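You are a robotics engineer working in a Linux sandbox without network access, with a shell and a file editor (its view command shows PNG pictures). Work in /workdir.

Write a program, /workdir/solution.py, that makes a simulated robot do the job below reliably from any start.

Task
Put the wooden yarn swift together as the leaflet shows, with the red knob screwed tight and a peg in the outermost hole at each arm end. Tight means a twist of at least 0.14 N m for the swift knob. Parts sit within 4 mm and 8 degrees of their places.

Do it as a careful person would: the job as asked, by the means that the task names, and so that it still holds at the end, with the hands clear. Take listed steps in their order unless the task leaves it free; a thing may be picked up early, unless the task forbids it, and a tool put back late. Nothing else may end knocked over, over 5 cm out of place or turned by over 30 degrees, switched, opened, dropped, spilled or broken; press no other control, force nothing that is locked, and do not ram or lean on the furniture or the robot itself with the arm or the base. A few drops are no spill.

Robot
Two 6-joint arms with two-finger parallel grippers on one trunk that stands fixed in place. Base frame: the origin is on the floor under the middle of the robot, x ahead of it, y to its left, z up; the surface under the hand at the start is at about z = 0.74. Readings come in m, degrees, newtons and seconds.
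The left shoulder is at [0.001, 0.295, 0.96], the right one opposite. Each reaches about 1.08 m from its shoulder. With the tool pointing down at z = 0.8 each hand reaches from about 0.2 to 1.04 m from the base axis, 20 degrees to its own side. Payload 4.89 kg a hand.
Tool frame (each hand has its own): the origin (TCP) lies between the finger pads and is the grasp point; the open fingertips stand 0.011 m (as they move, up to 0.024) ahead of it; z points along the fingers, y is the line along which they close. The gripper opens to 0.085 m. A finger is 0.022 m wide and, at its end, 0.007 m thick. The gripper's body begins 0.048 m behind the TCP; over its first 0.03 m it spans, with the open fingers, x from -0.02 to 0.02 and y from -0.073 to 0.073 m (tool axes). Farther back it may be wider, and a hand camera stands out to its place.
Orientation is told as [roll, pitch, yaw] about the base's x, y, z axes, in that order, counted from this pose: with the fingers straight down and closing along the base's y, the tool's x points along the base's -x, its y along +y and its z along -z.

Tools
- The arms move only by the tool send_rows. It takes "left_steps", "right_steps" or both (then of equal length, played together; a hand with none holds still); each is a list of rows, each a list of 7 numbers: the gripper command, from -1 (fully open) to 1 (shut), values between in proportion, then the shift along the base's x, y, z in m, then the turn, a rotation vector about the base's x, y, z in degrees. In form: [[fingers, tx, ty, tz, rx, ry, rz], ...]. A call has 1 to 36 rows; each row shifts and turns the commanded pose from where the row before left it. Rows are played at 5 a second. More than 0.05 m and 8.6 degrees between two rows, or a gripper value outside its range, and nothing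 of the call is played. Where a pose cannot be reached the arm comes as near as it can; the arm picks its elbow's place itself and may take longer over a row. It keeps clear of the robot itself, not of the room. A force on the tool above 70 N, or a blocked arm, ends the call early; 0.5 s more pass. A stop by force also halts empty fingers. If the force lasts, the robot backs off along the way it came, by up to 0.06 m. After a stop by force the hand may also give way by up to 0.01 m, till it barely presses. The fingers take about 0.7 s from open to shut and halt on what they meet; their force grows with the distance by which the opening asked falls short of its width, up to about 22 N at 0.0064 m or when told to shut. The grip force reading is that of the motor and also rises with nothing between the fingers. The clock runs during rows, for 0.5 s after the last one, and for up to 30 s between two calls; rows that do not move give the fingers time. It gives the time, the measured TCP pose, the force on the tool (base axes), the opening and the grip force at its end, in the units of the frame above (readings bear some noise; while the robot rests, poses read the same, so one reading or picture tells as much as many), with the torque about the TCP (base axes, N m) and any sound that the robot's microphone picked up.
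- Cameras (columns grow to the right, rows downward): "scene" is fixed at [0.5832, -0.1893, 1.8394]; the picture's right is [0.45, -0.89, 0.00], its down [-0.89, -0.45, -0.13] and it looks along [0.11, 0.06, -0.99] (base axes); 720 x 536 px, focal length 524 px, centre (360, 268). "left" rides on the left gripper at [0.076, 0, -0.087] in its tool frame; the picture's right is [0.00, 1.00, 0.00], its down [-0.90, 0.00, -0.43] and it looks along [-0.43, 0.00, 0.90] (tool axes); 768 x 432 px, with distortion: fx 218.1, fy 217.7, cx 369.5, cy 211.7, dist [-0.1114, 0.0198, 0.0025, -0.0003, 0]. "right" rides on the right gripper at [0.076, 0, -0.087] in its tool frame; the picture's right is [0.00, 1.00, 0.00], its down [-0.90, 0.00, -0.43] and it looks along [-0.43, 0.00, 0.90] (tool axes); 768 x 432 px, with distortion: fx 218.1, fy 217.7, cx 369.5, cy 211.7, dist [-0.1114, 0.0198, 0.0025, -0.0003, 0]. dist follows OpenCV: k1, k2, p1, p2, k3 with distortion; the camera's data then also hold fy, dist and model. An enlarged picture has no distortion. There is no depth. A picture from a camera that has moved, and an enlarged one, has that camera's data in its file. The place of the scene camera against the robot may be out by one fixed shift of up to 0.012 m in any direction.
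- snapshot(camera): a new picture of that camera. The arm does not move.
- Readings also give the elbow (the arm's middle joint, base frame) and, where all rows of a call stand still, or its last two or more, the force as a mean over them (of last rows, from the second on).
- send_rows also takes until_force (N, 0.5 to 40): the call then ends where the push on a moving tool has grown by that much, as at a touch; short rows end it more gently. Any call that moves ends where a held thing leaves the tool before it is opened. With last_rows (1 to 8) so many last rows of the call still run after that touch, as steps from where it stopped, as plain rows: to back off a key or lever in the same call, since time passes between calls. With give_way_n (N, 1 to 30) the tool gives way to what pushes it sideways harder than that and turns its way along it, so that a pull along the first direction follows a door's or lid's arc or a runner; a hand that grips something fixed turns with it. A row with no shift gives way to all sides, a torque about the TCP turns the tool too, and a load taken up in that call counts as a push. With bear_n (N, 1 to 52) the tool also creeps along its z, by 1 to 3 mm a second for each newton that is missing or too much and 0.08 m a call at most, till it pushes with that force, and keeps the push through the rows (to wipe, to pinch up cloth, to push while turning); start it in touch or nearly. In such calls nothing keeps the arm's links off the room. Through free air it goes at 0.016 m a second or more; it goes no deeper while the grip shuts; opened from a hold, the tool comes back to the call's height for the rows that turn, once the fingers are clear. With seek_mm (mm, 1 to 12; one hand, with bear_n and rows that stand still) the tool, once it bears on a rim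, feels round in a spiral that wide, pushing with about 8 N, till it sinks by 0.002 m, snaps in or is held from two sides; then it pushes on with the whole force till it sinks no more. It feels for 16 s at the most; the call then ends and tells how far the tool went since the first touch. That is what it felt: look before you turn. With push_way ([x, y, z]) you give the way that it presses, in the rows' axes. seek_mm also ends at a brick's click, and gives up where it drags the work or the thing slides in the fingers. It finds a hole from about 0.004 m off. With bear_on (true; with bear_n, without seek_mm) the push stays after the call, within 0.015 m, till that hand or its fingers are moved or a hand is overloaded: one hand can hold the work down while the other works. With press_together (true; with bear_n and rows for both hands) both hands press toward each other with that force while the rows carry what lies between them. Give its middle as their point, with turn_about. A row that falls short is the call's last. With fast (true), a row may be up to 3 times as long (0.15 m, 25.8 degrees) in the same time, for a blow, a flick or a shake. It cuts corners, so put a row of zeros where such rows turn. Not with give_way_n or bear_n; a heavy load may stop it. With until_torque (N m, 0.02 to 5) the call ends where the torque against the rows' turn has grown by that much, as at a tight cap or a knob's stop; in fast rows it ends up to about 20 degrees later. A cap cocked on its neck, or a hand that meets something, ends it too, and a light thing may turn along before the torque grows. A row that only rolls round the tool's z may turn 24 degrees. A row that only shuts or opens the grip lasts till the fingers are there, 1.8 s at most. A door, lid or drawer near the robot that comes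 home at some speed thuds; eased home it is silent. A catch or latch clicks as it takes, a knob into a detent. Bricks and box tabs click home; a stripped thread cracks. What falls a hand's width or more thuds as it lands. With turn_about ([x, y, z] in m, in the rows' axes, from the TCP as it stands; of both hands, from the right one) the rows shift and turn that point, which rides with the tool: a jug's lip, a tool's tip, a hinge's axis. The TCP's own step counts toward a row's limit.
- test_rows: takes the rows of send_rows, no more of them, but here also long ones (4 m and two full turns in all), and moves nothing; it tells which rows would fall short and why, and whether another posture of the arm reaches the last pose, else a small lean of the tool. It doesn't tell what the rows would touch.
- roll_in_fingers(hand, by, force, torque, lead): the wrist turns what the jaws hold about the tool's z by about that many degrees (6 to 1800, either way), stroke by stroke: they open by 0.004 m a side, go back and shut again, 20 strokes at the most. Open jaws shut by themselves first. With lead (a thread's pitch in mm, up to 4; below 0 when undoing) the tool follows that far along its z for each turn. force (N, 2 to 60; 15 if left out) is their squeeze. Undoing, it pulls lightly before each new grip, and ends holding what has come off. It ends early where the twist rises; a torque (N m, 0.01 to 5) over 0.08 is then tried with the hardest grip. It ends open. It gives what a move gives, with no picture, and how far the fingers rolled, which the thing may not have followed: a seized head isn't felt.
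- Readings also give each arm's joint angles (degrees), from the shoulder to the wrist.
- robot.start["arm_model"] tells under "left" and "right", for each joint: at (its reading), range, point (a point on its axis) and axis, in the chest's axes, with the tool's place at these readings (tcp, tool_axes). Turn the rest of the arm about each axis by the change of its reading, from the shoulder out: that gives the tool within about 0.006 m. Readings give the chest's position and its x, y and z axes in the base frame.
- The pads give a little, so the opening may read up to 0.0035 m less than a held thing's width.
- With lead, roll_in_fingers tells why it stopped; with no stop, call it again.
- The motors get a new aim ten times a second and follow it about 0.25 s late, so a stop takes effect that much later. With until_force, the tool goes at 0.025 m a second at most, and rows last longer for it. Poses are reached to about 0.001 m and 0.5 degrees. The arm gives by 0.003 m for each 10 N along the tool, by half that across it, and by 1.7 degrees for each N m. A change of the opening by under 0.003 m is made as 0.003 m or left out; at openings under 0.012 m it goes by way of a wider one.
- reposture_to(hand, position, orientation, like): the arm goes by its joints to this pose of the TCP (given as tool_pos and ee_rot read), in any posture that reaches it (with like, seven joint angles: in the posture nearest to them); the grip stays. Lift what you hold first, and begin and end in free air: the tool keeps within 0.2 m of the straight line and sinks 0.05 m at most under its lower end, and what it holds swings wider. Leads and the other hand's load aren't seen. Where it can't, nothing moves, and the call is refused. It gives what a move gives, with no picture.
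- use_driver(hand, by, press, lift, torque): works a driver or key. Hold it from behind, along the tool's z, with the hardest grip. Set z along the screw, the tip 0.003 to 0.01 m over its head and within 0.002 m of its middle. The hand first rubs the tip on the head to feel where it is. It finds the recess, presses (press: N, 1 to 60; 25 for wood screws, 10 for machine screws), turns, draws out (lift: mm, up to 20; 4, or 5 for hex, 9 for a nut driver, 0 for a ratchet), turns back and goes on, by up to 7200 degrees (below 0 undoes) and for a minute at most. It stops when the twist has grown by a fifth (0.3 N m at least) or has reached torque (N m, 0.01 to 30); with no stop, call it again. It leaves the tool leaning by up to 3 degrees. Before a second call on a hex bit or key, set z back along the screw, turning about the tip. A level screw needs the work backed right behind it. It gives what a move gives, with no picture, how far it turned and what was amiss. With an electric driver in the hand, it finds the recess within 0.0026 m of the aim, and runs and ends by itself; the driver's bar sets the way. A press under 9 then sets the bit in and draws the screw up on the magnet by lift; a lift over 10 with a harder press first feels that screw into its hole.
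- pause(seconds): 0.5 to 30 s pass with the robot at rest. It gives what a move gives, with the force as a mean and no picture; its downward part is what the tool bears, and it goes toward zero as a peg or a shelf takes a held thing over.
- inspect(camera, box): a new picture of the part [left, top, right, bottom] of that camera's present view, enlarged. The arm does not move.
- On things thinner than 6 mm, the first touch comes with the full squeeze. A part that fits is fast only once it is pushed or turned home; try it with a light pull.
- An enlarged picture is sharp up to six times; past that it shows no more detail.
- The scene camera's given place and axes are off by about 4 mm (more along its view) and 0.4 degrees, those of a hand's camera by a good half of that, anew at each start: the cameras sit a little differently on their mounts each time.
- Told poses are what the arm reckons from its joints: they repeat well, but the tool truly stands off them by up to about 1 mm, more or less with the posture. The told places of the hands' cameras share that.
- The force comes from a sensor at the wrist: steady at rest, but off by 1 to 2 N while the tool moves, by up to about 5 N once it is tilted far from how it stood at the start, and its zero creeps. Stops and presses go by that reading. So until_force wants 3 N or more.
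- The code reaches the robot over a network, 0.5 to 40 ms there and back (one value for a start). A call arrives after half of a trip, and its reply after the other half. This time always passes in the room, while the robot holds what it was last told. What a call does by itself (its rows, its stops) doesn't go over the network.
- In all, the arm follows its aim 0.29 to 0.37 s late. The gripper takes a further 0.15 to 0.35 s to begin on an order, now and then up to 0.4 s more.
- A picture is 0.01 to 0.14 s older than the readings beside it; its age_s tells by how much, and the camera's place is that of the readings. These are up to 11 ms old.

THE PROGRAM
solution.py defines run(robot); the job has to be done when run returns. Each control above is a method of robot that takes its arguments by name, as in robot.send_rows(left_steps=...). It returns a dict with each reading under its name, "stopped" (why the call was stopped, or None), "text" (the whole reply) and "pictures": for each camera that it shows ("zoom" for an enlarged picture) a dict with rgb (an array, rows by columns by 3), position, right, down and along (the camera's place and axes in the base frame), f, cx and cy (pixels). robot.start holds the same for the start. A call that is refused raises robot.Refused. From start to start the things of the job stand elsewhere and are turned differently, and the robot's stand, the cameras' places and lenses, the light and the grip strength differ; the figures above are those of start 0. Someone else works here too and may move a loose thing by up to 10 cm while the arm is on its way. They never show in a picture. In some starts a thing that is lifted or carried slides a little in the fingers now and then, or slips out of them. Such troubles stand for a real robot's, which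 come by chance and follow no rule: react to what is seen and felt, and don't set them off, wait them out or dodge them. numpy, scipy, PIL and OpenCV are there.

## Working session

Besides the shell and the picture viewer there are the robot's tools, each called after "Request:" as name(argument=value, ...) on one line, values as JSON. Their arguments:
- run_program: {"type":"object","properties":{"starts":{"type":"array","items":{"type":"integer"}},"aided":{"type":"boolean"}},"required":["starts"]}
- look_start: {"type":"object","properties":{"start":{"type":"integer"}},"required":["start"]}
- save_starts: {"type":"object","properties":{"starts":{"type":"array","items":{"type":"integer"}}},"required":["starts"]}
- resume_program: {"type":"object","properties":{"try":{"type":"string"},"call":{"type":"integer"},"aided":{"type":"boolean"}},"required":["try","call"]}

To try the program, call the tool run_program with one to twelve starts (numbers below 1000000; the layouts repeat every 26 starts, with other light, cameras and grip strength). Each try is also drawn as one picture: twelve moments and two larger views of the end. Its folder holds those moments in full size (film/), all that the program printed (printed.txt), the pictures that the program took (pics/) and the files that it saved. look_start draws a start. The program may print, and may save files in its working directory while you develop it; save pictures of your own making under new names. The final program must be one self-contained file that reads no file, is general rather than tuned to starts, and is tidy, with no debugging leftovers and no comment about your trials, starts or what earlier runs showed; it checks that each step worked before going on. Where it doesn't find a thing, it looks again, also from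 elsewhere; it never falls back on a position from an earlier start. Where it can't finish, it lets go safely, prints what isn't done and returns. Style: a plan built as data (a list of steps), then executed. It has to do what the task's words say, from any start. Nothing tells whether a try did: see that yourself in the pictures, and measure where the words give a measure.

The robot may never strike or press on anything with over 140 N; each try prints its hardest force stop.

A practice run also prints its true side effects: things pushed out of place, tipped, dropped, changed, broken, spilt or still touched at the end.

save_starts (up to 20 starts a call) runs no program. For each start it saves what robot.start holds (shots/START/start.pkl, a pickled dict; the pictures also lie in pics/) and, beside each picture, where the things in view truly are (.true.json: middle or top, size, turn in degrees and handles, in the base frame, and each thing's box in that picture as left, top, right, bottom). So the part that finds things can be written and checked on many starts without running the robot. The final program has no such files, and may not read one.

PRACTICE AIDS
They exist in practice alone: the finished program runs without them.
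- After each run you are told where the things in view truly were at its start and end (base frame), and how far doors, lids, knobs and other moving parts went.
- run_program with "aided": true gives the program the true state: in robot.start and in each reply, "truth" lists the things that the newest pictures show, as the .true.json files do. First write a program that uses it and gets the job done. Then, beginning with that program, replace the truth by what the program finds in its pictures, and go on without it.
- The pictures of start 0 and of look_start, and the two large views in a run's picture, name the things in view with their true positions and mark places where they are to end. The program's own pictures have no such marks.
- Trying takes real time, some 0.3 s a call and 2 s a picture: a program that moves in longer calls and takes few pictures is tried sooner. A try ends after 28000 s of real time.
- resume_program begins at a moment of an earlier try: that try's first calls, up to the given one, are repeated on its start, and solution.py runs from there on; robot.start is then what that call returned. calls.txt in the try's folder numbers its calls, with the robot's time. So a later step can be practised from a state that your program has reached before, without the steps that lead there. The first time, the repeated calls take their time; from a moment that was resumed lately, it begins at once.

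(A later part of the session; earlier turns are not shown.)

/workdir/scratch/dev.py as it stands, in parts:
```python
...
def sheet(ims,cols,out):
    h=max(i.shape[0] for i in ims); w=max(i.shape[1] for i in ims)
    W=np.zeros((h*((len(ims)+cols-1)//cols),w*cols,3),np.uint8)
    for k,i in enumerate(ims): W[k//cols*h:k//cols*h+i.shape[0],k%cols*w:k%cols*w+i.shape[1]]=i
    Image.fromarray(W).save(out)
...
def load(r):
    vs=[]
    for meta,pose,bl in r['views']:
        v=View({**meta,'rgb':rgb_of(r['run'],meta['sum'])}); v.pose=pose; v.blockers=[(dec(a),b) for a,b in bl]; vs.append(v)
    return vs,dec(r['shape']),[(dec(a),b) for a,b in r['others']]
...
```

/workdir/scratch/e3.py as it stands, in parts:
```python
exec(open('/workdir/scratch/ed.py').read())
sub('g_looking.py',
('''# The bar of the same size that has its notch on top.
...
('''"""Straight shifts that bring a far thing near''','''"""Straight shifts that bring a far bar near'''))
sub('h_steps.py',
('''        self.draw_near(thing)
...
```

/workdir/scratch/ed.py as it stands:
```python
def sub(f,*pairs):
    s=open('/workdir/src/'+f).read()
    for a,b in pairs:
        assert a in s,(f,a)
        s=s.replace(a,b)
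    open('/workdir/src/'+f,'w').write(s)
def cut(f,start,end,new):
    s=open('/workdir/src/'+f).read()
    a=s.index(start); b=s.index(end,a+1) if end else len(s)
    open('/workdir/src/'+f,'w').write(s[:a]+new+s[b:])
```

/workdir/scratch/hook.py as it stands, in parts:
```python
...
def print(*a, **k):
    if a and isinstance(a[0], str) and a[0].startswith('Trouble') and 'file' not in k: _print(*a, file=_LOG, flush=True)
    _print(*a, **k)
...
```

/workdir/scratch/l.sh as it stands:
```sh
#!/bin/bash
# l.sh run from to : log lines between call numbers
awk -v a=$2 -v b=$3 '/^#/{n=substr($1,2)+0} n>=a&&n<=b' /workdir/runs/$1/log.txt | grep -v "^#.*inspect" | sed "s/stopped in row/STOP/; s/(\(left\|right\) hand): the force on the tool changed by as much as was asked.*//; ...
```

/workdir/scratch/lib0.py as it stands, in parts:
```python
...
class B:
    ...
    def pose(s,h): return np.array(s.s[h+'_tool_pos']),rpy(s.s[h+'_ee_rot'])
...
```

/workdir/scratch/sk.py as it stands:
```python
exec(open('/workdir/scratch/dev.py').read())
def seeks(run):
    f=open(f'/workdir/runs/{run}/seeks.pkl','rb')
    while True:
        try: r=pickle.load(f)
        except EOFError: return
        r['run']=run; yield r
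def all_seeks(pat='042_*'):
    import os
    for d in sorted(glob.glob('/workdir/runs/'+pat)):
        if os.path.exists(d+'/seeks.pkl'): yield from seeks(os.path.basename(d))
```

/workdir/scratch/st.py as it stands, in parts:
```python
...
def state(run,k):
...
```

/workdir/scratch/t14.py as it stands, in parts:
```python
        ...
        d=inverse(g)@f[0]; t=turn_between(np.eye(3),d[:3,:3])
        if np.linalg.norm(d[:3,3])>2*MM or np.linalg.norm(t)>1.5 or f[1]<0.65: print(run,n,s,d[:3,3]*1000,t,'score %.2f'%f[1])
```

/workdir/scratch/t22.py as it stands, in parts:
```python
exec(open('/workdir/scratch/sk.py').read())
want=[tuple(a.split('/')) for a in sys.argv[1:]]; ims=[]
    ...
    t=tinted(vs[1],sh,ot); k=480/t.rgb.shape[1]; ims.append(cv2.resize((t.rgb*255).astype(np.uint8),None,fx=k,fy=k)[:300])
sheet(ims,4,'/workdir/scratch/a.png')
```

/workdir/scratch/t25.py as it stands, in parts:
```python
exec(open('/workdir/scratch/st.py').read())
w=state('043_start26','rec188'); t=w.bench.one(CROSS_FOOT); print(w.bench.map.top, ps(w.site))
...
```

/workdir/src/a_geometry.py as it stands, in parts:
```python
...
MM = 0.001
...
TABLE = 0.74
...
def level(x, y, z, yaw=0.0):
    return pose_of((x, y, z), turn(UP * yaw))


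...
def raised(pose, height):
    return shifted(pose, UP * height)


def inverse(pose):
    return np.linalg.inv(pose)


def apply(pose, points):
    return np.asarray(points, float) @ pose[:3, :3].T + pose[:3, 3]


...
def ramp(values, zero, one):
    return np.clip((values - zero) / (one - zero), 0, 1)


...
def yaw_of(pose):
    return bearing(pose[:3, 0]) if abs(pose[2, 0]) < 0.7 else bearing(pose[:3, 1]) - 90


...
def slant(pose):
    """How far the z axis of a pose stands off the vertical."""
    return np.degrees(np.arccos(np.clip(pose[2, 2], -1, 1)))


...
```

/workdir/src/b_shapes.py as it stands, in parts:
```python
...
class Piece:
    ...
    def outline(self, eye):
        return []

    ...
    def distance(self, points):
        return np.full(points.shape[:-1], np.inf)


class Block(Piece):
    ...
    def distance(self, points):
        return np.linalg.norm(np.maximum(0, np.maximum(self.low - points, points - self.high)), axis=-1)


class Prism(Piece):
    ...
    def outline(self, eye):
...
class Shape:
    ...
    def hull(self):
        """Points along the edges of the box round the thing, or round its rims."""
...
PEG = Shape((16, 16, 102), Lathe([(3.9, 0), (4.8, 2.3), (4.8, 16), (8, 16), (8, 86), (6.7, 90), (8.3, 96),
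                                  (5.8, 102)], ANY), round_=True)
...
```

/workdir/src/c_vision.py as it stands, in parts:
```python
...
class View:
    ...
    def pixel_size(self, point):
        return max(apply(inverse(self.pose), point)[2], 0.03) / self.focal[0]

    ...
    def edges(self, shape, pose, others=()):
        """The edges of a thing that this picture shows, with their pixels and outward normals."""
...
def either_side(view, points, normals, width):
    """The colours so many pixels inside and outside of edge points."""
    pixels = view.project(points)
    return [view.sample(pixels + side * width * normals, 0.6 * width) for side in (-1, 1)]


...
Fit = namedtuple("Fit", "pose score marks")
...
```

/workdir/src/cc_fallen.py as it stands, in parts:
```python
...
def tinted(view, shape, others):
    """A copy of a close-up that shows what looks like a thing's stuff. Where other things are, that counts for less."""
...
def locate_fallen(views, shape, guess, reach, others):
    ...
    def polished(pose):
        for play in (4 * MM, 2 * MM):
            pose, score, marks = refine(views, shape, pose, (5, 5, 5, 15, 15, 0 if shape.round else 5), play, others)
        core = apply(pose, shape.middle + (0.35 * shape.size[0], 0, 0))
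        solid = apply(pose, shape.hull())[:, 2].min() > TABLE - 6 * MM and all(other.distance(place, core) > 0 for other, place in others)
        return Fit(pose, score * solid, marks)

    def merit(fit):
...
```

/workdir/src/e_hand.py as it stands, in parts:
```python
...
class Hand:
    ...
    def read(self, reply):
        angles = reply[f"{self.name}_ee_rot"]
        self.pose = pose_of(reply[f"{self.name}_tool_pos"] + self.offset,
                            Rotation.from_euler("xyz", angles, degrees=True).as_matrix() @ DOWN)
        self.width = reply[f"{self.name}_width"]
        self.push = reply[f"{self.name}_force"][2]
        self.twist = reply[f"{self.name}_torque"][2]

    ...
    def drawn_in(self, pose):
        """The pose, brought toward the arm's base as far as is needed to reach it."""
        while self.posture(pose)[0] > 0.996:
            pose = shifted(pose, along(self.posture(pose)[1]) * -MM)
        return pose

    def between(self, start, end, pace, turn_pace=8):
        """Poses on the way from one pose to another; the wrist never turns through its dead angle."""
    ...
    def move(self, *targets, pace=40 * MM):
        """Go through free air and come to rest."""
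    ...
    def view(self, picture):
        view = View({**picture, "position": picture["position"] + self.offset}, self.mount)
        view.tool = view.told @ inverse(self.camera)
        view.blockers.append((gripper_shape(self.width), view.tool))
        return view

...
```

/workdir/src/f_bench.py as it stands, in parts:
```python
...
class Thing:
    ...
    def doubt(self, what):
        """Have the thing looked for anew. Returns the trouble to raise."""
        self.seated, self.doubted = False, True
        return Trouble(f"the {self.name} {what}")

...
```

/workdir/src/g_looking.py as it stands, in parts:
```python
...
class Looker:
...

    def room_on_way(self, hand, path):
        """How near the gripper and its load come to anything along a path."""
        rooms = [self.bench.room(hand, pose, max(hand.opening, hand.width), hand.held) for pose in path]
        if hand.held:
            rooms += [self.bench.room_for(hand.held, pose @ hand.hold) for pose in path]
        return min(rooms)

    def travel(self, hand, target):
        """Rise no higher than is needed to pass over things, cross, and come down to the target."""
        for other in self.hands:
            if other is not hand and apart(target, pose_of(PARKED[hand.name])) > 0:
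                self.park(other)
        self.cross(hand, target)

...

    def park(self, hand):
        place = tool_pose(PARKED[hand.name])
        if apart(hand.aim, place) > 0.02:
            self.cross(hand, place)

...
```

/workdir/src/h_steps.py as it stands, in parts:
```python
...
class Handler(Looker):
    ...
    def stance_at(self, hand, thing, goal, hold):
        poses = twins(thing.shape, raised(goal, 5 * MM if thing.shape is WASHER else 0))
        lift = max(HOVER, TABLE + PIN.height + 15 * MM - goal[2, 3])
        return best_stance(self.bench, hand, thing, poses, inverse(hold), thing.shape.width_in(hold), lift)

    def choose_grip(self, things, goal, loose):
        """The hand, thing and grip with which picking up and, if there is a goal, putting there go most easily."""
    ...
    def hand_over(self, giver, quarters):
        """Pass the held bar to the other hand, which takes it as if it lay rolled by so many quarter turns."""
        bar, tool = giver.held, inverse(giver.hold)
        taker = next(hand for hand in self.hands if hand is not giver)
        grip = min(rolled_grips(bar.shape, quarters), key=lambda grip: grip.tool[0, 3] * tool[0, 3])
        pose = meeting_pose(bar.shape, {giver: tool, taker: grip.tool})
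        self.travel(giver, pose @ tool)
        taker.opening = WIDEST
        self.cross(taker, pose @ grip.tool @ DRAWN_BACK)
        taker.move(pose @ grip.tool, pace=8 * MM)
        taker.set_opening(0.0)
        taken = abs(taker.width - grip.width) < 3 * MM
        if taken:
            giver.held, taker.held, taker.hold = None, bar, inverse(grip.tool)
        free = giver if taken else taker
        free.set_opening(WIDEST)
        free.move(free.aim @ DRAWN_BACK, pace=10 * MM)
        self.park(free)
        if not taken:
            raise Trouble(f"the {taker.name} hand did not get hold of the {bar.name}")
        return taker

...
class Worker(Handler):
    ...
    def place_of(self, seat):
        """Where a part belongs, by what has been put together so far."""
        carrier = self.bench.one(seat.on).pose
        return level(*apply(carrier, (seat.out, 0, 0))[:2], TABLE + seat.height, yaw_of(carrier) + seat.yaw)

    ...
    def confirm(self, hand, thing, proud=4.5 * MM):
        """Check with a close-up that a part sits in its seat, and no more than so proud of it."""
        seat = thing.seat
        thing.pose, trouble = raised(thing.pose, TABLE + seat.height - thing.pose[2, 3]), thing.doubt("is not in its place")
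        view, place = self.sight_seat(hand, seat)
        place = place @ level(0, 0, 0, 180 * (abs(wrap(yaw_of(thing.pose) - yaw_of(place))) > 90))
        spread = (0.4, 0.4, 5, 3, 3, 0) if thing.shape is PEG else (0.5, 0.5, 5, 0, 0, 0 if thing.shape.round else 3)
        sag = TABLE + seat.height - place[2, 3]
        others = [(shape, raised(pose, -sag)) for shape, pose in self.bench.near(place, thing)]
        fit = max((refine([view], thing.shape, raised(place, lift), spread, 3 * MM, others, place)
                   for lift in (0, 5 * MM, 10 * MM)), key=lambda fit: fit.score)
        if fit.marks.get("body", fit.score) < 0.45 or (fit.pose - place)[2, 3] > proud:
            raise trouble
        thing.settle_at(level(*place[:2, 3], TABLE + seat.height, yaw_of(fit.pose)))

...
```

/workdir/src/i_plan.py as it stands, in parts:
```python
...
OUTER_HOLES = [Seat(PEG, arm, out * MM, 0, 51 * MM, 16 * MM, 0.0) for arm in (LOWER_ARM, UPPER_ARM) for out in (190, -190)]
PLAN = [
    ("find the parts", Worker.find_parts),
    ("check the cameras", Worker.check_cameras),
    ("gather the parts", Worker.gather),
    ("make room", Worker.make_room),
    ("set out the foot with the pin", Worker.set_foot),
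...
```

```bash
cd /workdir && python - <<'E'
exec(open('scratch/ed.py').read())
sub('h_steps.py', ('''        thing.pose, trouble = raised(thing.pose, TABLE + seat.height - thing.pose[2, 3]), thing.doubt("is not in its place")
''', '''        thing.pose = raised(thing.pose, TABLE + seat.height - thing.pose[2, 3])
'''), ("            raise trouble\n", "            raise thing.doubt(\"is not in its place\")\n"))
E
cat > scratch/t31.py <<'E'
exec(open('/workdir/scratch/sk.py').read())
for r in all_seeks('0[45]*'):
    o=r['fit']
    if o[0] is None or o[1]<0.4: continue
    vs,sh,ot=load(r); pose=o[0]
    shares=[];tin=[]
    for v in vs:
        e,px,n=v.edges(sh,pose,ot); shares.append(len(px)/len(sh.outline(pose,v.eye).points))
        t=tinted(v,sh,ot)
        if len(px)>8:
            k=~np.isin(e.groups,('hole','sockets'))
            i,_=either_side(t,apply(pose,e.points[k]),n[k],3*MM/v.pixel_size(pose[:3,3])); tin.append(i[:,0].mean())
    print(r['run'],r['n'],r['shape'],(pose[:3,3]*1000).round(),'sl',round(slant(pose)),'score %.2f'%o[1],'shown %.2f'%np.mean(shares),np.round(shares,2),'tint',np.round(tin,2),flush=True)
E
python scratch/t31.py > /tmp/t31.txt; cat /tmp/t31.txt | cut -c1-150
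```

```text
042_start13 88 PIN_FOOT [ 789. -170.  740.] sl 0 score 0.86 shown 0.93 [0.96 1.   0.82] tint [0.52 0.46 0.44]
042_start13 109 CROSS_FOOT [799.  -1. 752.] sl 4 score 0.97 shown 0.80 [0.72 1.   0.69] tint [0.62 0.74 0.6 ]
042_start13 157 SPACER [775. -11. 740.] sl 0 score 0.95 shown 1.00 [1. 1. 1.] tint [0.93 0.93 0.84]
042_start13 186 WASHER [698. -63. 746.] sl 22 score 0.58 shown 0.96 [0.89 1.   1.  ] tint [0.49 0.8  0.77]
042_start13 200 WASHER [698. -61. 740.] sl 0 score 0.97 shown 0.93 [0.86 1.   0.95] tint [0.75 0.79 0.75]
042_start13 221 LOWER_ARM [ 674. -144.  783.] sl 180 score 0.93 shown 0.99 [1.   1.   0.98] tint [0.68 0.68 0.7 ]
042_start13 231 LOWER_ARM [ 674. -144.  764.] sl 0 score 0.98 shown 1.00 [1.   1.   0.99] tint [0.65 0.64 0.68]
042_start13 267 UPPER_ARM [ 815. -601.  760.] sl 5 score 0.95 shown 0.71 [0.6  0.83 0.71] tint [0.6  0.63 0.62]
042_start23 80 CROSS_FOOT [947. 178. 740.] sl 0 score 0.95 shown 1.00 [1. 1. 1.] tint [0.63 0.65 0.74]
042_start23 106 PIN_FOOT [779. -77. 740.] sl 0 score 0.91 shown 1.00 [1. 1. 1.] tint [0.55 0.5  0.5 ]
042_start23 127 CROSS_FOOT [759. -23. 753.] sl 3 score 0.96 shown 0.76 [0.65 0.91 0.74] tint [0.59 0.71 0.65]
042_start23 175 SPACER [818.  12. 761.] sl 90 score 0.97 shown 1.00 [1. 1. 1.] tint [0.6  0.62 0.7 ]
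042_start23 193 SPACER [836.  81. 761.] sl 90 score 0.85 shown 1.00 [1. 1. 1.] tint [0.72 0.48 0.63]
042_start23 207 SPACER [825.  62. 761.] sl 90 score 0.80 shown 1.00 [1. 1. 1.] tint [0.71 0.51 0.61]
042_start23 253 WASHER [ 810. -151.  700.] sl 66 score 0.67 shown 0.23 [0.6  0.   0.09] tint [0.39]
042_start23 267 WASHER [ 793. -159.  760.] sl 68 score 0.53 shown 1.00 [1. 1. 1.] tint [0.16 0.64 0.28]
042_start23 282 WASHER [ 794. -157.  758.] sl 90 score 0.51 shown 1.00 [1. 1. 1.] tint [0.21 0.69 0.35]
042_start23 296 WASHER [ 794. -162.  749.] sl 62 score 0.52 shown 0.86 [0.98 0.79 0.79] tint [0.04 0.68 0.4 ]
042_start24 135 WASHER [ 743. -264.  747.] sl 27 score 0.56 shown 1.00 [1. 1. 1.] tint [0.63 0.77 0.56]
042_start24 144 WASHER [ 746. -279.  738.] sl 53 score 0.54 shown 1.00 [1. 1. 1.] tint [0.51 0.76 0.55]
042_start24 153 WASHER [ 748. -282.  744.] sl 55 score 0.57 shown 1.00 [1. 1. 1.] tint [0.57 0.68 0.55]
042_start24 162 WASHER [ 746. -273.  750.] sl 68 score 0.49 shown 1.00 [1. 1. 1.] tint [0.45 0.48 0.6 ]
042_start25 135 WASHER [ 762. -349.  741.] sl 16 score 0.69 shown 1.00 [1. 1. 1.] tint [0.72 0.82 0.63]
042_start25 144 WASHER [ 761. -353.  740.] sl 0 score 0.94 shown 1.00 [1. 1. 1.] tint [0.8  0.81 0.8 ]
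042_start25 165 KNOB [882. 141. 740.] sl 0 score 0.91 shown 0.97 [0.91 1.   1.  ] tint [0.8  0.84 0.84]
042_start25 187 PEG [ 790. -562.  769.] sl 102 score 0.98 shown 0.79 [0.96 1.   0.42] tint [0.21 0.25 0.33]
042_start25 210 PEG [626.  55. 748.] sl 90 score 0.99 shown 1.00 [1. 1. 1.] tint [0.63 0.45 0.53]
042_start26 85 PIN_FOOT [ 765. -131.  740.] sl 0 score 0.93 shown 0.99 [1.   1.   0.98] tint [0.52 0.49 0.59]
042_start26 108 CROSS_FOOT [776.  68. 765.] sl 179 score 0.92 shown 0.90 [0.75 1.   0.95] tint [0.71 0.76 0.67]
042_start26 124 CROSS_FOOT [777.  68. 765.] sl 179 score 0.93 shown 0.90 [0.75 1.   0.95] tint [0.72 0.76 0.68]
042_start26 140 CROSS_FOOT [776.  69. 765.] sl 179 score 0.91 shown 0.90 [0.75 1.   0.95] tint [0.7  0.75 0.66]
042_start26 156 CROSS_FOOT [776.  68. 765.] sl 179 score 0.92 shown 0.90 [0.75 1.   0.94] tint [0.7  0.76 0.68]
042_start27 91 CROSS_FOOT [912. 177. 740.] sl 0 score 0.92 shown 1.00 [1. 1. 1.] tint [0.73 0.67 0.57]
042_start27 116 SPACER [ 683. -287.  740.] sl 0 score 0.90 shown 1.00 [1. 1. 1.] tint [0.95 0.95 0.9 ]
042_start27 141 WASHER [ 815. -309.  740.] sl 0 score 1.00 shown 1.00 [1. 1. 1.] tint [0.8  0.83 0.83]
042_start27 162 LOWER_ARM [697. 125. 770.] sl 176 score 0.86 shown 0.99 [0.98 0.99 0.99] tint [0.78 0.72 0.68]
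042_start27 172 LOWER_ARM [696. 124. 752.] sl 5 score 0.91 shown 1.00 [0.99 1.   1.  ] tint [0.76 0.71 0.68]
042_start27 208 UPPER_ARM [ 674. -140.  809.] sl 171 score 0.72 shown 0.90 [0.89 0.91 0.88] tint [0.69 0.65 0.68]
042_start27 216 UPPER_ARM [ 674. -140.  809.] sl 171 score 0.72 shown 0.90 [0.9  0.92 0.88] tint [0.69 0.65 0.68]
042_start27 224 UPPER_ARM [ 674. -140.  809.] sl 171 score 0.72 shown 0.90 [0.9  0.91 0.88] tint [0.69 0.65 0.69]
042_start27 232 UPPER_ARM [ 676. -140.  792.] sl 9 score 0.98 shown 0.97 [0.96 0.98 0.95] tint [0.67 0.65 0.69]
042_start28 135 WASHER [ 764. -394.  740.] sl 0 score 0.94 shown 1.00 [1. 1. 1.] tint [0.78 0.81 0.82]
042_start28 144 WASHER [ 764. -395.  740.] sl 0 score 0.96 shown 1.00 [1. 1. 1.] tint [0.77 0.83 0.82]
042_start28 165 KNOB [823. 271. 740.] sl 0 score 0.87 shown 1.00 [1. 1. 1.] tint [0.82 0.87 0.78]
042_start28 187 PEG [ 848. -370.  748.] sl 90 score 0.99 shown 1.00 [1. 1. 1.] tint [0.42 0.33 0.38]
042_start28 206 PEG [599.  25. 748.] sl 90 score 0.98 shown 1.00 [1. 1. 1.] tint [0.71 0.56 0.65]
042_start29 90 PIN_FOOT [ 808. -195.  740.] sl 0 score 0.90 shown 0.88 [0.78 0.97 0.88] tint [0.53 0.51 0.54]
042_start29 139 CROSS_FOOT [781.  80. 740.] sl 0 score 0.90 shown 0.94 [0.95 1.   0.86] tint [0.66 0.81 0.75]
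042_start29 210 SPACER [807.  50. 740.] sl 0 score 0.90 shown 1.00 [1. 1. 1.] tint [0.86 0.94 0.86]
042_start29 239 WASHER [ 740. -122.  794.] sl 29 score 0.60 shown 0.87 [0.76 1.   0.85] tint [0.42 0.   0.  ]
042_start29 254 WASHER [765. -66. 740.] sl 0 score 0.87 shown 0.97 [0.91 1.   1.  ] tint [0.69 0.68 0.58]
042_start29 275 LOWER_ARM [ 743. -106.  781.] sl 179 score 0.94 shown 0.61 [0.59 0.73 0.52] tint [0.57 0.63 0.72]
042_start29 285 LOWER_ARM [ 744. -106.  764.] sl 0 score 0.95 shown 0.68 [0.6  0.78 0.67] tint [0.58 0.6  0.64]
042_start29 321 UPPER_ARM [ 717. -551.  762.] sl 142 score 0.46 shown 0.86 [0.94 0.91 0.73] tint [0.47 0.27 0.6 ]
042_start29 322 UPPER_ARM [ 666. -463.  762.] sl 85 score 0.57 shown 0.90 [0.97 0.97 0.75] tint [0.   0.61 0.16]
042_start29 330 UPPER_ARM [ 667. -463.  758.] sl 92 score 0.74 shown 0.86 [0.91 0.8  0.87] tint [0.66 0.74 0.59]
042_start29 338 UPPER_ARM [ 726. -543.  758.] sl 92 score 0.45 shown 0.87 [0.95 0.91 0.74] tint [0.47 0.55 0.56]
042_start29 339 UPPER_ARM [ 657. -469.  766.] sl 137 score 0.57 shown 0.87 [0.92 0.92 0.76] tint [0.   0.41 0.15]
042_start29 347 UPPER_ARM [ 667. -463.  758.] sl 92 score 0.72 shown 0.85 [0.89 0.79 0.88] tint [0.7  0.74 0.57]
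042_start31 89 PIN_FOOT [ 792. -166.  740.] sl 0 score 0.89 shown 0.91 [0.93 1.   0.8 ] tint [0.44 0.38 0.38]
042_start31 110 CROSS_FOOT [762.  33. 740.] sl 0 score 0.91 shown 0.77 [0.68 0.91 0.73] tint [0.45 0.56 0.53]
042_start31 158 SPACER [ 824. -131.  761.] sl 90 score 0.98 shown 0.93 [0.78 1.   1.  ] tint [0.66 0.65 0.86]
042_start31 172 SPACER [ 824. -130.  761.] sl 90 score 0.95 shown 0.93 [0.79 1.   1.  ] tint [0.67 0.59 0.88]
042_start31 186 SPACER [ 824. -131.  761.] sl 90 score 0.97 shown 0.93 [0.78 1.   1.  ] tint [0.66 0.58 0.86]
042_start31 200 SPACER [ 824. -130.  761.] sl 90 score 0.97 shown 0.93 [0.79 1.   1.  ] tint [0.63 0.58 0.83]
042_start32 135 WASHER [ 789. -299.  740.] sl 60 score 0.44 shown 0.89 [0.84 0.91 0.93] tint [0.59 0.55 0.33]
042_start32 140 WASHER [ 796. -295.  748.] sl 76 score 0.51 shown 1.00 [1. 1. 1.] tint [0.57 0.68 0.5 ]
042_start32 148 WASHER [ 800. -293.  730.] sl 65 score 0.43 shown 0.82 [0.64 0.82 1.  ] tint [0.76 0.54 0.5 ]
042_start32 152 WASHER [ 800. -289.  729.] sl 76 score 0.46 shown 0.92 [0.75 1.   1.  ] tint [0.71 0.48 0.28]
042_start32 160 WASHER [ 798. -292.  731.] sl 14 score 0.52 shown 0.84 [0.75 0.85 0.92] tint [0.72 0.29 0.28]
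042_start32 169 WASHER [ 793. -299.  744.] sl 13 score 0.91 shown 1.00 [1. 1. 1.] tint [0.62 0.55 0.59]
042_start4 88 PIN_FOOT [773. -85. 765.] sl 180 score 0.78 shown 1.00 [1. 1. 1.] tint [0.52 0.67 0.48]
042_start4 107 PIN_FOOT [773. -85. 765.] sl 180 score 0.74 shown 1.00 [1. 1. 1.] tint [0.53 0.69 0.46]
042_start4 126 PIN_FOOT [773. -85. 765.] sl 180 score 0.73 shown 1.00 [1. 1. 1.] tint [0.53 0.67 0.48]
042_start4 145 PIN_FOOT [774. -85. 740.] sl 0 score 0.86 shown 1.00 [1. 1. 1.] tint [0.49 0.5  0.45]
042_start4 192 CROSS_FOOT [897. 274. 740.] sl 0 score 0.94 shown 0.90 [0.94 1.   0.77] tint [0.55 0.58 0.5 ]
042_start4 217 SPACER [793.  40. 740.] sl 0 score 0.85 shown 1.00 [1. 1. 1.] tint [0.78 0.91 0.8 ]
042_start4 242 WASHER [ 771. -327.  750.] sl 39 score 0.49 shown 1.00 [1. 1. 1.] tint [0.54 0.82 0.45]
042_start4 257 WASHER [ 771. -329.  740.] sl 0 score 0.95 shown 1.00 [1. 1. 1.] tint [0.75 0.78 0.75]
042_start4 272 WASHER [ 772. -333.  740.] sl 0 score 0.94 shown 1.00 [1. 1. 1.] tint [0.76 0.83 0.76]
042_start4 293 LOWER_ARM [656.  88. 740.] sl 0 score 0.97 shown 1.00 [1. 1. 1.] tint [0.69 0.68 0.66]
042_start4 312 UPPER_ARM [733. -67. 792.] sl 7 score 0.88 shown 0.95 [0.93 0.97 0.95] tint [0.48 0.48 0.61]
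042_start7 219 WASHER [ 810. -360.  740.] sl 0 score 0.93 shown 1.00 [1. 1. 1.] tint [0.74 0.76 0.77]
042_start7 241 KNOB [848.  19. 766.] sl 179 score 0.88 shown 1.00 [1. 1. 1.] tint [0.66 0.78 0.64]
042_start7 251 KNOB [838. 188. 757.] sl 90 score 0.93 shown 1.00 [1. 1. 1.] tint [0.65 0.74 0.87]
042_start7 284 PEG [ 877. -327.  748.] sl 90 score 0.98 shown 1.00 [1. 1. 1.] tint [0.48 0.41 0.62]
042_start7 303 PEG [610.  10. 748.] sl 90 score 0.99 shown 1.00 [1. 1. 1.] tint [0.61 0.44 0.57]
043_start26 32 CROSS_FOOT [776.  68. 765.] sl 180 score 0.92 shown 0.90 [0.75 1.   0.95] tint [0.71 0.76 0.66]
043_start26 63 CROSS_FOOT [825.  84. 765.] sl 179 score 0.92 shown 0.90 [0.75 1.   0.94] tint [0.66 0.74 0.65]
045_start29 8 UPPER_ARM [ 693. -519.  762.] sl 141 score 0.48 shown 0.87 [0.94 0.91 0.75] tint [0.56 0.32 0.57]
045_start29 9 UPPER_ARM [ 651. -473.  776.] sl 93 score 0.59 shown 0.82 [0.86 0.95 0.66] tint [0.   0.59 0.14]
045_start29 10 UPPER_ARM [ 667. -463.  758.] sl 92 score 0.73 shown 0.89 [0.96 0.94 0.77] tint [0.   0.75 0.1 ]
045_start29 22 UPPER_ARM [813. 107. 759.] sl 179 score 0.92 shown 0.86 [0.96 0.93 0.68] tint [0.65 0.75 0.73]
046_start23 14 WASHER [ 798. -156.  764.] sl 0 score 0.94 shown 1.00 [1. 1. 1.] tint [0.37 0.56 0.45]
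047_start32 8 WASHER [ 793. -299.  743.] sl 10 score 0.95 shown 1.00 [1. 1. 1.] tint [0.47 0.46 0.5 ]
047_start32 17 WASHER [ 786. -303.  744.] sl 13 score 0.91 shown 1.00 [1. 1. 1.] tint [0.36 0.3  0.43]
047_start32 26 WASHER [ 789. -304.  744.] sl 15 score 0.90 shown 1.00 [1. 1. 1.] tint [0.38 0.34 0.41]
047_start32 35 WASHER [ 790. -303.  744.] sl 14 score 0.94 shown 1.00 [1. 1. 1.] tint [0.42 0.34 0.47]
047_start32 49 WASHER [763.   0. 808.] sl 3 score 0.92 shown 0.95 [1.   1.   0.86] tint [0.28 0.31 0.33]
048_start31 14 SPACER [ 836. -149.  761.] sl 90 score 0.93 shown 0.91 [0.72 1.   1.  ] tint [0.59 0.62 0.82]
048_start31 32 SPACER [ 901. -244.  761.] sl 90 score 0.97 shown 1.00 [1. 1. 1.] tint [0.73 0.75 0.64]
048_start31 78 SPACER [735. -84. 764.] sl 0 score 0.88 shown 0.92 [0.89 0.94 0.92] tint [0.4  0.39 0.45]
049_start25 14 PEG [654. 170. 748.] sl 90 score 0.99 shown 1.00 [1. 1. 1.] tint [0.47 0.45 0.65]
050_start32 8 WASHER [ 793. -299.  743.] sl 10 score 0.94 shown 1.00 [1. 1. 1.] tint [0.44 0.42 0.52]
050_start32 17 WASHER [ 793. -299.  744.] sl 14 score 0.93 shown 1.00 [1. 1. 1.] tint [0.41 0.38 0.45]
050_start32 26 WASHER [ 790. -301.  744.] sl 14 score 0.93 shown 1.00 [1. 1. 1.] tint [0.43 0.35 0.44]
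050_start32 35 WASHER [ 788. -303.  744.] sl 15 score 0.91 shown 1.00 [1. 1. 1.] tint [0.47 0.36 0.45]
050_start32 44 WASHER [ 789. -303.  744.] sl 15 score 0.91 shown 1.00 [1. 1. 1.] tint [0.46 0.43 0.49]
051_start32 8 WASHER [ 793. -299.  743.] sl 9 score 0.95 shown 1.00 [1. 1. 1.] tint [0.44 0.47 0.54]
051_start32 17 WASHER [ 792. -303.  745.] sl 18 score 0.93 shown 1.00 [1. 1. 1.] tint [0.51 0.43 0.48]
051_start32 25 WASHER [ 792. -303.  744.] sl 15 score 0.94 shown 1.00 [1. 1. 1.] tint [0.46 0.39 0.49]
051_start32 33 WASHER [ 792. -303.  745.] sl 18 score 0.94 shown 1.00 [1. 1. 1.] tint [0.52 0.45 0.51]
051_start32 41 WASHER [ 792. -303.  744.] sl 15 score 0.94 shown 1.00 [1. 1. 1.] tint [0.46 0.38 0.47]
052_start32 8 WASHER [ 793. -299.  743.] sl 10 score 0.94 shown 1.00 [1. 1. 1.] tint [0.47 0.45 0.52]
052_start32 18 WASHER [ 792. -296.  743.] sl 9 score 0.93 shown 1.00 [1. 1. 1.] tint [0.52 0.46 0.53]
052_start32 28 WASHER [ 792. -295.  743.] sl 9 score 0.92 shown 1.00 [1. 1. 1.] tint [0.5  0.44 0.55]
052_start32 38 WASHER [ 792. -292.  742.] sl 8 score 0.96 shown 1.00 [1. 1. 1.] tint [0.54 0.49 0.61]
052_start32 48 WASHER [ 791. -287.  740.] sl 0 score 0.91 shown 0.98 [0.95 1.   1.  ] tint [0.49 0.44 0.63]
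053_start32 8 WASHER [ 793. -299.  743.] sl 11 score 0.93 shown 1.00 [1. 1. 1.] tint [0.46 0.43 0.5 ]
053_start32 21 WASHER [ 783. -242.  740.] sl 0 score 0.93 shown 1.00 [1. 1. 1.] tint [0.51 0.49 0.58]
054_start32 8 WASHER [ 793. -299.  743.] sl 11 score 0.95 shown 1.00 [1. 1. 1.] tint [0.46 0.44 0.49]
054_start32 10 WASHER [ 790. -289.  740.] sl 0 score 0.95 shown 0.97 [0.91 1.   1.  ] tint [0.37 0.42 0.61]
055_start32 8 WASHER [763.   0. 807.] sl 0 score 0.96 shown 0.95 [1.   1.   0.86] tint [0.31 0.32 0.33]
056_start40 99 SPACER [613. -62. 740.] sl 0 score 0.91 shown 1.00 [1. 1. 1.] tint [0.83 0.86 0.72]
056_start42 181 PEG [609.  23. 789.] sl 0 score 0.95 shown 0.65 [0.56 0.9  0.49] tint [0.52 0.24 0.46]
056_start42 197 PEG [608.  23. 789.] sl 0 score 0.91 shown 0.62 [0.45 0.92 0.49] tint [0.43 0.3  0.4 ]
056_start42 225 PEG [ 755. -357.  749.] sl 90 score 0.97 shown 1.00 [1. 1. 1.] tint [0.3 0.3 0.4]
056_start44 183 PEG [584.  15. 768.] sl 0 score 0.71 shown 0.34 [0.31 0.7  0.  ] tint [0.12 0.27]
056_start44 184 PEG [583.  16. 789.] sl 0 score 0.92 shown 0.62 [0.49 0.92 0.46] tint [0.28 0.37 0.72]
056_start47 119 UPPER_ARM [ 625. -362.  740.] sl 0 score 0.95 shown 1.00 [1. 1. 1.] tint [0.79 0.79 0.7 ]
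056_start47 181 PEG [ 778. -135.  796.] sl 91 score 0.93 shown 0.10 [0.   0.31 0.  ] tint [0.07]
056_start47 188 PEG [ 869. -535.  854.] sl 127 score 0.43 shown 0.88 [0.95 0.99 0.68] tint [0.06 0.13 0.36]
056_start47 190 PEG [ 896. -618.  780.] sl 49 score 0.51 shown 0.82 [0.61 1.   0.84] tint [0.1  0.06 0.4 ]
056_start47 195 PEG [971. -35. 812.] sl 92 score 0.64 shown 0.31 [0.13 0.43 0.38] tint [0.17 0.36 0.07]
056_start47 197 PEG [1064.  -13.  760.] sl 56 score 0.77 shown 0.12 [0.16 0.06 0.13] tint [0.   0.38 0.  ]
056_start47 203 PEG [1073.   -1.  806.] sl 89 score 0.73 shown 0.17 [0.   0.43 0.09] tint [0.42 0.  ]
056_start47 209 PEG [1014.  -18.  846.] sl 127 score 0.63 shown 0.19 [0.07 0.49 0.  ] tint [0.   0.46]
056_start47 210 PEG [ 868. -533.  857.] sl 127 score 0.43 shown 1.00 [0.99 1.   1.  ] tint [0.07 0.13 0.56]
```

```bash
cd /workdir && python - <<'E'
exec(open('scratch/ed.py').read())
sub('cc_fallen.py', ('''        solid = apply(pose, shape.hull())[:, 2].min() > TABLE - 6 * MM and all(other.distance(place, core) > 0 for other, place in others)
        return Fit(pose, score * solid, marks)
''', '''        sunk = apply(pose, shape.hull())[:, 2].min() < TABLE - 6 * MM
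        buried = any(other.distance(place, core) == 0 for other, place in others)
        shown = np.mean([len(view.edges(shape, pose, others)[1]) / len(shape.outline(pose, view.eye).points) for view in views])
        return Fit(pose, 0.0 if sunk or buried else score * ramp(shown, 0.15, 0.5), marks)
'''))
E
scratch/l.sh 056_start49 40 50 230; grep -n "slide\|bear_n': [89]\." runs/056_start49/log.txt | cut -c1-200; scratch/l.sh 056_start42 368 375 230; scratch/l.sh 056_start47 153 157 230
```

```text
#40 t83.9 r 19r d[-233.2 -332.4 246.9] -> [500.6 -681.6 1051.1] [-0.1, -0.3, -0.1] w85.3 F[0.1, 0.3, 0.4] T[-0.03, 0.03, -0.01] e101.9
#41 t88.7 l 19r d[448.4 -395.3 -239.5] -> [949.3 123.9 811.6] [0.2, -17.9, -10.6] w66.3 F[0.8, 1.1, -0.1] T[-0.14, 0.13, -0.05] e43.2
 fit65 CROSS_FOOT #42 [945.8 123.1 739.9] yaw 79.3 sl 0.0 d[0.3 -0.1 -0.1] score 0.84 hole:0.58 notch:0.95 side:0.98
#43 t90.7 l 6r d[1. -1.7 -10.9] -> [950.9 122. 800.4] [0.2, -17.9, -10.6] w60.5 F[1.1, 0.6, -0.5] T[-0.08, 0.14, -0.02] e42.6
#44 t92.5 l 6r d[-0.6 0.2 0.3] -> [950.2 122.7 800.6] [0.2, -17.9, -10.6] w60.5 F[1.2, 0.4, -0.3] T[-0.03, 0.17, -0.02] e43.0
#45 t95.9 l 18r d[0. 0. -26.9] uf4.0 -> [950.3 122.9 784.8] [0.1, -17.9, -10.6] w60.5 F[-0.3, 1.4, 3.1] T[-0.13, 0.29, -0.09] STOP 15 
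#46 t98.7 l 8r d[0. 0. 0.] {'bear_n': 8.7, 'push_way': [0, 0, -1]} -> [950.2 122.4 785.6] [0.0, -18.2, -10.6] w54.7 F[-2.0, 0.9, 10.8] T[-0.05, 0.24, -0.07] e43.4
#47 t99.6 l 6r d[-37.6 13.7 0. ] {'bear_n': 8.7, 'push_way': [0, 0, -1]} -> [948.2 123. 784.9] [0.0, -18.2, -10.5] w60.5 F[1.4, 1.2, 0.6] T[-0.15, 0.14, -0.03] STOP 2 (left hand): the held thing left the tool; the commanded pose i
#48 t101.6 l 7r d[0. 0. 45.] -> [949.1 122.4 829.3] [0.0, -18.2, -10.5] w85.3 F[1.1, 0.3, -0.3] T[-0.03, 0.15, -0.04] e43.0
 fit66 CROSS_FOOT #49 [932.4 150.7 740. ] yaw -98.9 sl 0.0 d[1.2 -0.4 0. ] score 0.12 hole:0.03 notch:0.00 side:0.33
Trouble: the cross foot did not slide along
== RECOVER call 49 t 101.6
#50 t102.6 l 1r d[0. 0. 0.] -> [949.1 122.4 829.2] [0.0, -18.2, -10.5] w85.3 F[1.4, 0.3, -0.3] T[-0.02, 0.2, -0.04] e43.0
126:#46 t98.7 send l 8r d[0. 0. 0.] {'bear_n': 8.7, 'push_way': [0, 0, -1]} -> [950.2 122.4 785.6] [0.0, -18.2, -10.6] w54.7 F[-2.0, 0.9, 10.8] T[-0.05, 0.24, -0.07]   e43.4
127:#47 t99.6 send l 6r d[-37.6  13.7   0. ] {'bear_n': 8.7, 'push_way': [0, 0, -1]} -> [948.2 123.  784.9] [0.0, -18.2, -10.5] w60.5 F[1.4, 1.2, 0.6] T[-0.15, 0.14, -0.03] stopped in row 2 (left hand
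131:Trouble: the cross foot did not slide along
190:#71 t137.8 send l 8r d[0. 0. 0.] {'bear_n': 9.2, 'push_way': [0, 0, -1]} -> [945.5 123.5 784.6] [-0.1, -18.6, -9.3] w60.9 F[-0.4, 0.9, 6.7] T[-0.07, 0.19, -0.04]   e45.7
191:#72 t139.7 send l 6r d[-34.6  20.    0. ] {'bear_n': 9.2, 'push_way': [0, 0, -1]} -> [911.3 142.4 784.6] [-0.2, -18.8, -9.3] w60.9 F[4.8, -1.4, 8.0] T[-0.14, 0.17, -0.01]   e58.4
#368 t1017.4 r 6r d[0. 0.3 -9.9] -> [810.6 -452.1 855.4] [0.0, -0.4, -8.7] w30.4 F[1.3, 0.2, 1.3] T[-0.03, 0.22, 0.02] e74.3
#369 t1019.2 r 6r d[-0.5 -0.5 0.1] -> [808.9 -452.2 856.2] [0.0, -0.4, -8.7] w30.4 F[0.9, 0.0, 0.9] T[-0.01, 0.16, 0.02] e74.5
#370 t1021.1 r 6r d[0.9 -0.3 -0.5] -> [810.1 -452.8 855.3] [0.0, -0.4, -8.7] w30.4 F[1.3, 0.2, 1.3] T[-0.03, 0.2, 0.01] e74.3
#371 t1023.7 r 10r d[0. 0. -34.8] uf5 -> [810.1 -452.8 820.5] [0.0, -0.4, -8.7] w30.4 F[1.4, 0.4, 1.6] T[-0.07, 0.21, 0.02] e75.8
#372 t1025.0 r 1r d[0. 0. 0.] -> [810.1 -452.9 820.5] [0.0, -0.4, -8.7] w15.7 F[1.3, 0.0, 1.6] T[-0.06, 0.21, 0.03] e75.8
#373 t1026.8 r 6r d[0. 0. 30.] -> [810. -452.7 850.7] [0.0, -0.4, -8.7] w15.7 F[1.6, 0.7, 0.7] T[-0.09, 0.24, -0.02] e74.6
#374 t1029.2 r 15r d[-122.3 212.4 53. ] -> [724.4 -302.5 888. ] [-0.2, -0.3, -1.5] w0.0 F[1.1, 0.7, 0.8] T[-0.08, 0.18, -0.01] STOP 9 (right hand): the held thing left the tool; the commanded pose is now the measured one e88.5
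Trouble: the peg slipped out of the fingers
== RECOVER call 374 t 1029.2
#375 t1030.0 l 1r d[0. 0. 0.] -> [499.8 519.4 1050.1] [0.0, 0.1, 0.4] w85.1 F[-0.1, -0.4, -0.5] T[0.03, 0.01, 0.02] e110.1
#153 t323.8 r 6r d[-0.5 -0.4 -0.3] -> [622.7 -429.4 801.6] [0.2, 0.1, -93.3] w44.6 F[-0.3, 0.7, 0.0] T[-0.09, -0.06, -0.01] e112.8
#154 t326.5 r 10r d[0. 0. -34.8] uf5 -> [622.3 -429.2 766.8] [0.2, 0.1, -93.3] w44.6 F[-0.7, 0.2, 0.5] T[-0.03, -0.12, 0.0] e113.6
#155 t328.0 r 1r d[0. 0. 0.] -> [622.3 -429.2 767. ] [0.2, 0.1, -93.3] w30.0 F[-0.6, 0.3, 0.6] T[-0.04, -0.12, -0.04] e113.6
#156 t329.5 r 4r d[0. 0. 15.] -> [622.2 -429.3 781.9] [0.2, 0.0, -93.3] w30.0 F[-0.6, 0.0, -1.6] T[-0.03, -0.1, -0.01] e113.3
#157 t332.9 r 30r d[119.2 436.8 82.5] -> [642.6 -352.4 865.9] [-0.1, 0.1, -61.3] w0.0 F[-0.4, 0.3, -0.4] T[-0.03, -0.1, -0.01] STOP 9 (right hand): the held thing left the tool; the commanded pose is now the measured one e105.6
 TEXT heard: thud | STOP 9 (right hand): the held thing left the tool; the commanded pose is now the measured one
Trouble: the upper arm slipped out of the fingers
== RECOVER call 157 t 332.9
```

```bash
cd /workdir && python - <<'E'
exec(open('scratch/ed.py').read())
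cut('g_looking.py', "    def travel(self, hand, target):", "    def park(self, hand):", '''    def kept_low(self, hand, path, lowest):
        """The path, let down toward some height along the stretches where there is ample room under it."""
        dips = np.zeros(len(path))
        for i, pose in enumerate(path):
            for dip in np.arange(12 * MM, pose[2, 3] - lowest, 12 * MM):
                if self.room_on_way(hand, [raised(pose, -dip)]) < self.berth + 14 * MM:
                    break
                dips[i] = dip
        return [raised(pose, -dips[max(i - 3, 0):i + 4].min()) for i, pose in enumerate(path)]

    def cross(self, hand, target):
        """Rise no higher than is needed to pass over things, cross, and come down to the target."""
        lowest = min(hand.aim[2, 3], target[2, 3])
        for floor in lowest + np.arange(0, 0.25, 0.012):
            start, end = (hand.drawn_in(raised(pose, max(0.0, floor - pose[2, 3]))) for pose in (hand.aim, target))
            path = [start, *hand.between(start, end, 12 * MM, 3)]
            if self.room_on_way(hand, path) > self.berth:
                break
        if hand.held:
            path = self.kept_low(hand, path, lowest)
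            hand.move(*path[:-1:2], path[-1], target, pace=25 * MM)
        else:
            hand.move(start, end, target, pace=45 * MM)

    def travel(self, hand, target):
        """Cross to a target once the other hand is out of the way."""
        self.park(self.other(hand))
        self.cross(hand, target)

''')
sub('g_looking.py', ("    def room_on_way(self, hand, path):", "    def other(self, hand):\n        return self.hands[hand is self.hands[0]]\n\n    def room_on_way(self, hand, path):"))
sub('h_steps.py', ("        bar, tool = giver.held, inverse(giver.hold)\n        taker = next(hand for hand in self.hands if hand is not giver)\n", "        bar, tool, taker = giver.held, inverse(giver.hold), self.other(giver)\n"))
E
cat scratch/st.py; cat > scratch/t32.py <<'E'
exec(open('/workdir/scratch/st.py').read())
import matplotlib; matplotlib.use('Agg')
import matplotlib.pyplot as plt
fig,axs=plt.subplots(4,4,figsize=(16,10)); axs=iter(axs.flat)
for run in ('056_start41','056_start47'):
  for k in (5,6,7,8,9,10,11,13):
    w=state(run,k); seat=PLAN[k][2] if k<13 else OUTER_HOLES[1]
    things=[t for t in w.bench.things if t.shape is seat.shape and not t.seated]
    hand,thing,grip,st=w.choose_grip(things,w.place_of(seat),False)
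    thing.pose=st.pose; hand.aim=raised(st.pose@grip.tool,0.03 if seat.shape is PEG else 0.015); hand.held=thing; hand.hold=inverse(grip.tool); hand.opening=0; hand.width=grip.width
    goal=w.place_of(seat); s=w.stance_at(hand,thing,goal,hand.hold)
    tgt=raised(level(*goal[:3,3],yaw_of(s.pose)),seat.entry+seat.notch+0.014)@grip.tool
    got=[]; hand.move=lambda *t,pace:got.extend(t)
    t=time.time(); w.cross(hand,tgt)
    P=np.array([(p@hand.hold)[:3,3] for p in [hand.aim]+got]); d=np.r_[0,np.cumsum(np.linalg.norm(np.diff(P[:,:2],axis=0),axis=1))]
    ax=next(axs); ax.plot(d*1000,(P[:,2]-TABLE)*1000,'.-'); ax.set_ylim(0,170); ax.set_title(f'{run[-2:]} {thing.name} {time.time()-t:.1f}s')
plt.tight_layout(); plt.savefig('/workdir/scratch/a.png',dpi=80)
E
python scratch/t32.py
```

```text
exec(open('/workdir/scratch/dev.py').read())
class R: pass
_SEATS = [p[2] for p in PLAN if len(p) > 2 and isinstance(p[2], Seat)] + OUTER_HOLES
def state(run,k):
    run='/workdir/runs/'+run
    r=R(); r.start=pickle.load(open(run+'/start.pkl','rb')); w=Worker(r); st=pickle.load(open(f'{run}/state{k}.pkl','rb'))
    w.site=st['site']; w.bench.map=TableMap.__new__(TableMap); w.bench.map.top=st['top']
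    for t,d in zip(w.bench.things,st['things']):
        t.__dict__.update(d); t.seat=_SEATS[t.seat] if isinstance(getattr(t,'seat',None),int) else None
    for h,d in zip(w.hands,st['hands']):
        h.__dict__.update(d); h.held=None if d['held'] is None else w.bench.things[d['held']]; h.pose=h.aim; h.width=h.opening
    return w
def ps(p): return f"{p[:3,3]*1000} yaw {yaw_of(p):.0f} tilt {slant(p):.0f}"Traceback (most recent call last):
  File "/workdir/scratch/t32.py", line 2, in <module>
    import matplotlib; matplotlib.use('Agg')
    ^^^^^^^^^^^^^^^^^
ModuleNotFoundError: No module named 'matplotlib'
```

```bash
cd /workdir && python - <<'E'
s=open('scratch/t32.py').read()
s=s.replace("import matplotlib; matplotlib.use('Agg')\nimport matplotlib.pyplot as plt\nfig,axs=plt.subplots(4,4,figsize=(16,10)); axs=iter(axs.flat)\n","ims=[]\n")
a=s.index("    ax=next(axs)")
s=s[:a]+'''    im=np.full((190,380,3),255,np.uint8); pts=np.stack([10+d*600,180-(P[:,2]-TABLE)*1000],1).astype(np.int32)
    cv2.line(im,(0,180),(380,180),(0,0,0)); cv2.polylines(im,[pts],False,(200,0,0),1,cv2.LINE_AA); [cv2.circle(im,tuple(map(int,p)),2,(0,0,200),-1) for p in pts]
    cv2.putText(im,f'{run[-2:]} {thing.name} {time.time()-t:.1f}s',(4,14),0,0.5,(0,0,0)); ims.append(im)
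sheet(ims,4,'/workdir/scratch/a.png')
'''
open('scratch/t32.py','w').write(s)
E
python scratch/t32.py
```

```text
(no output)
```

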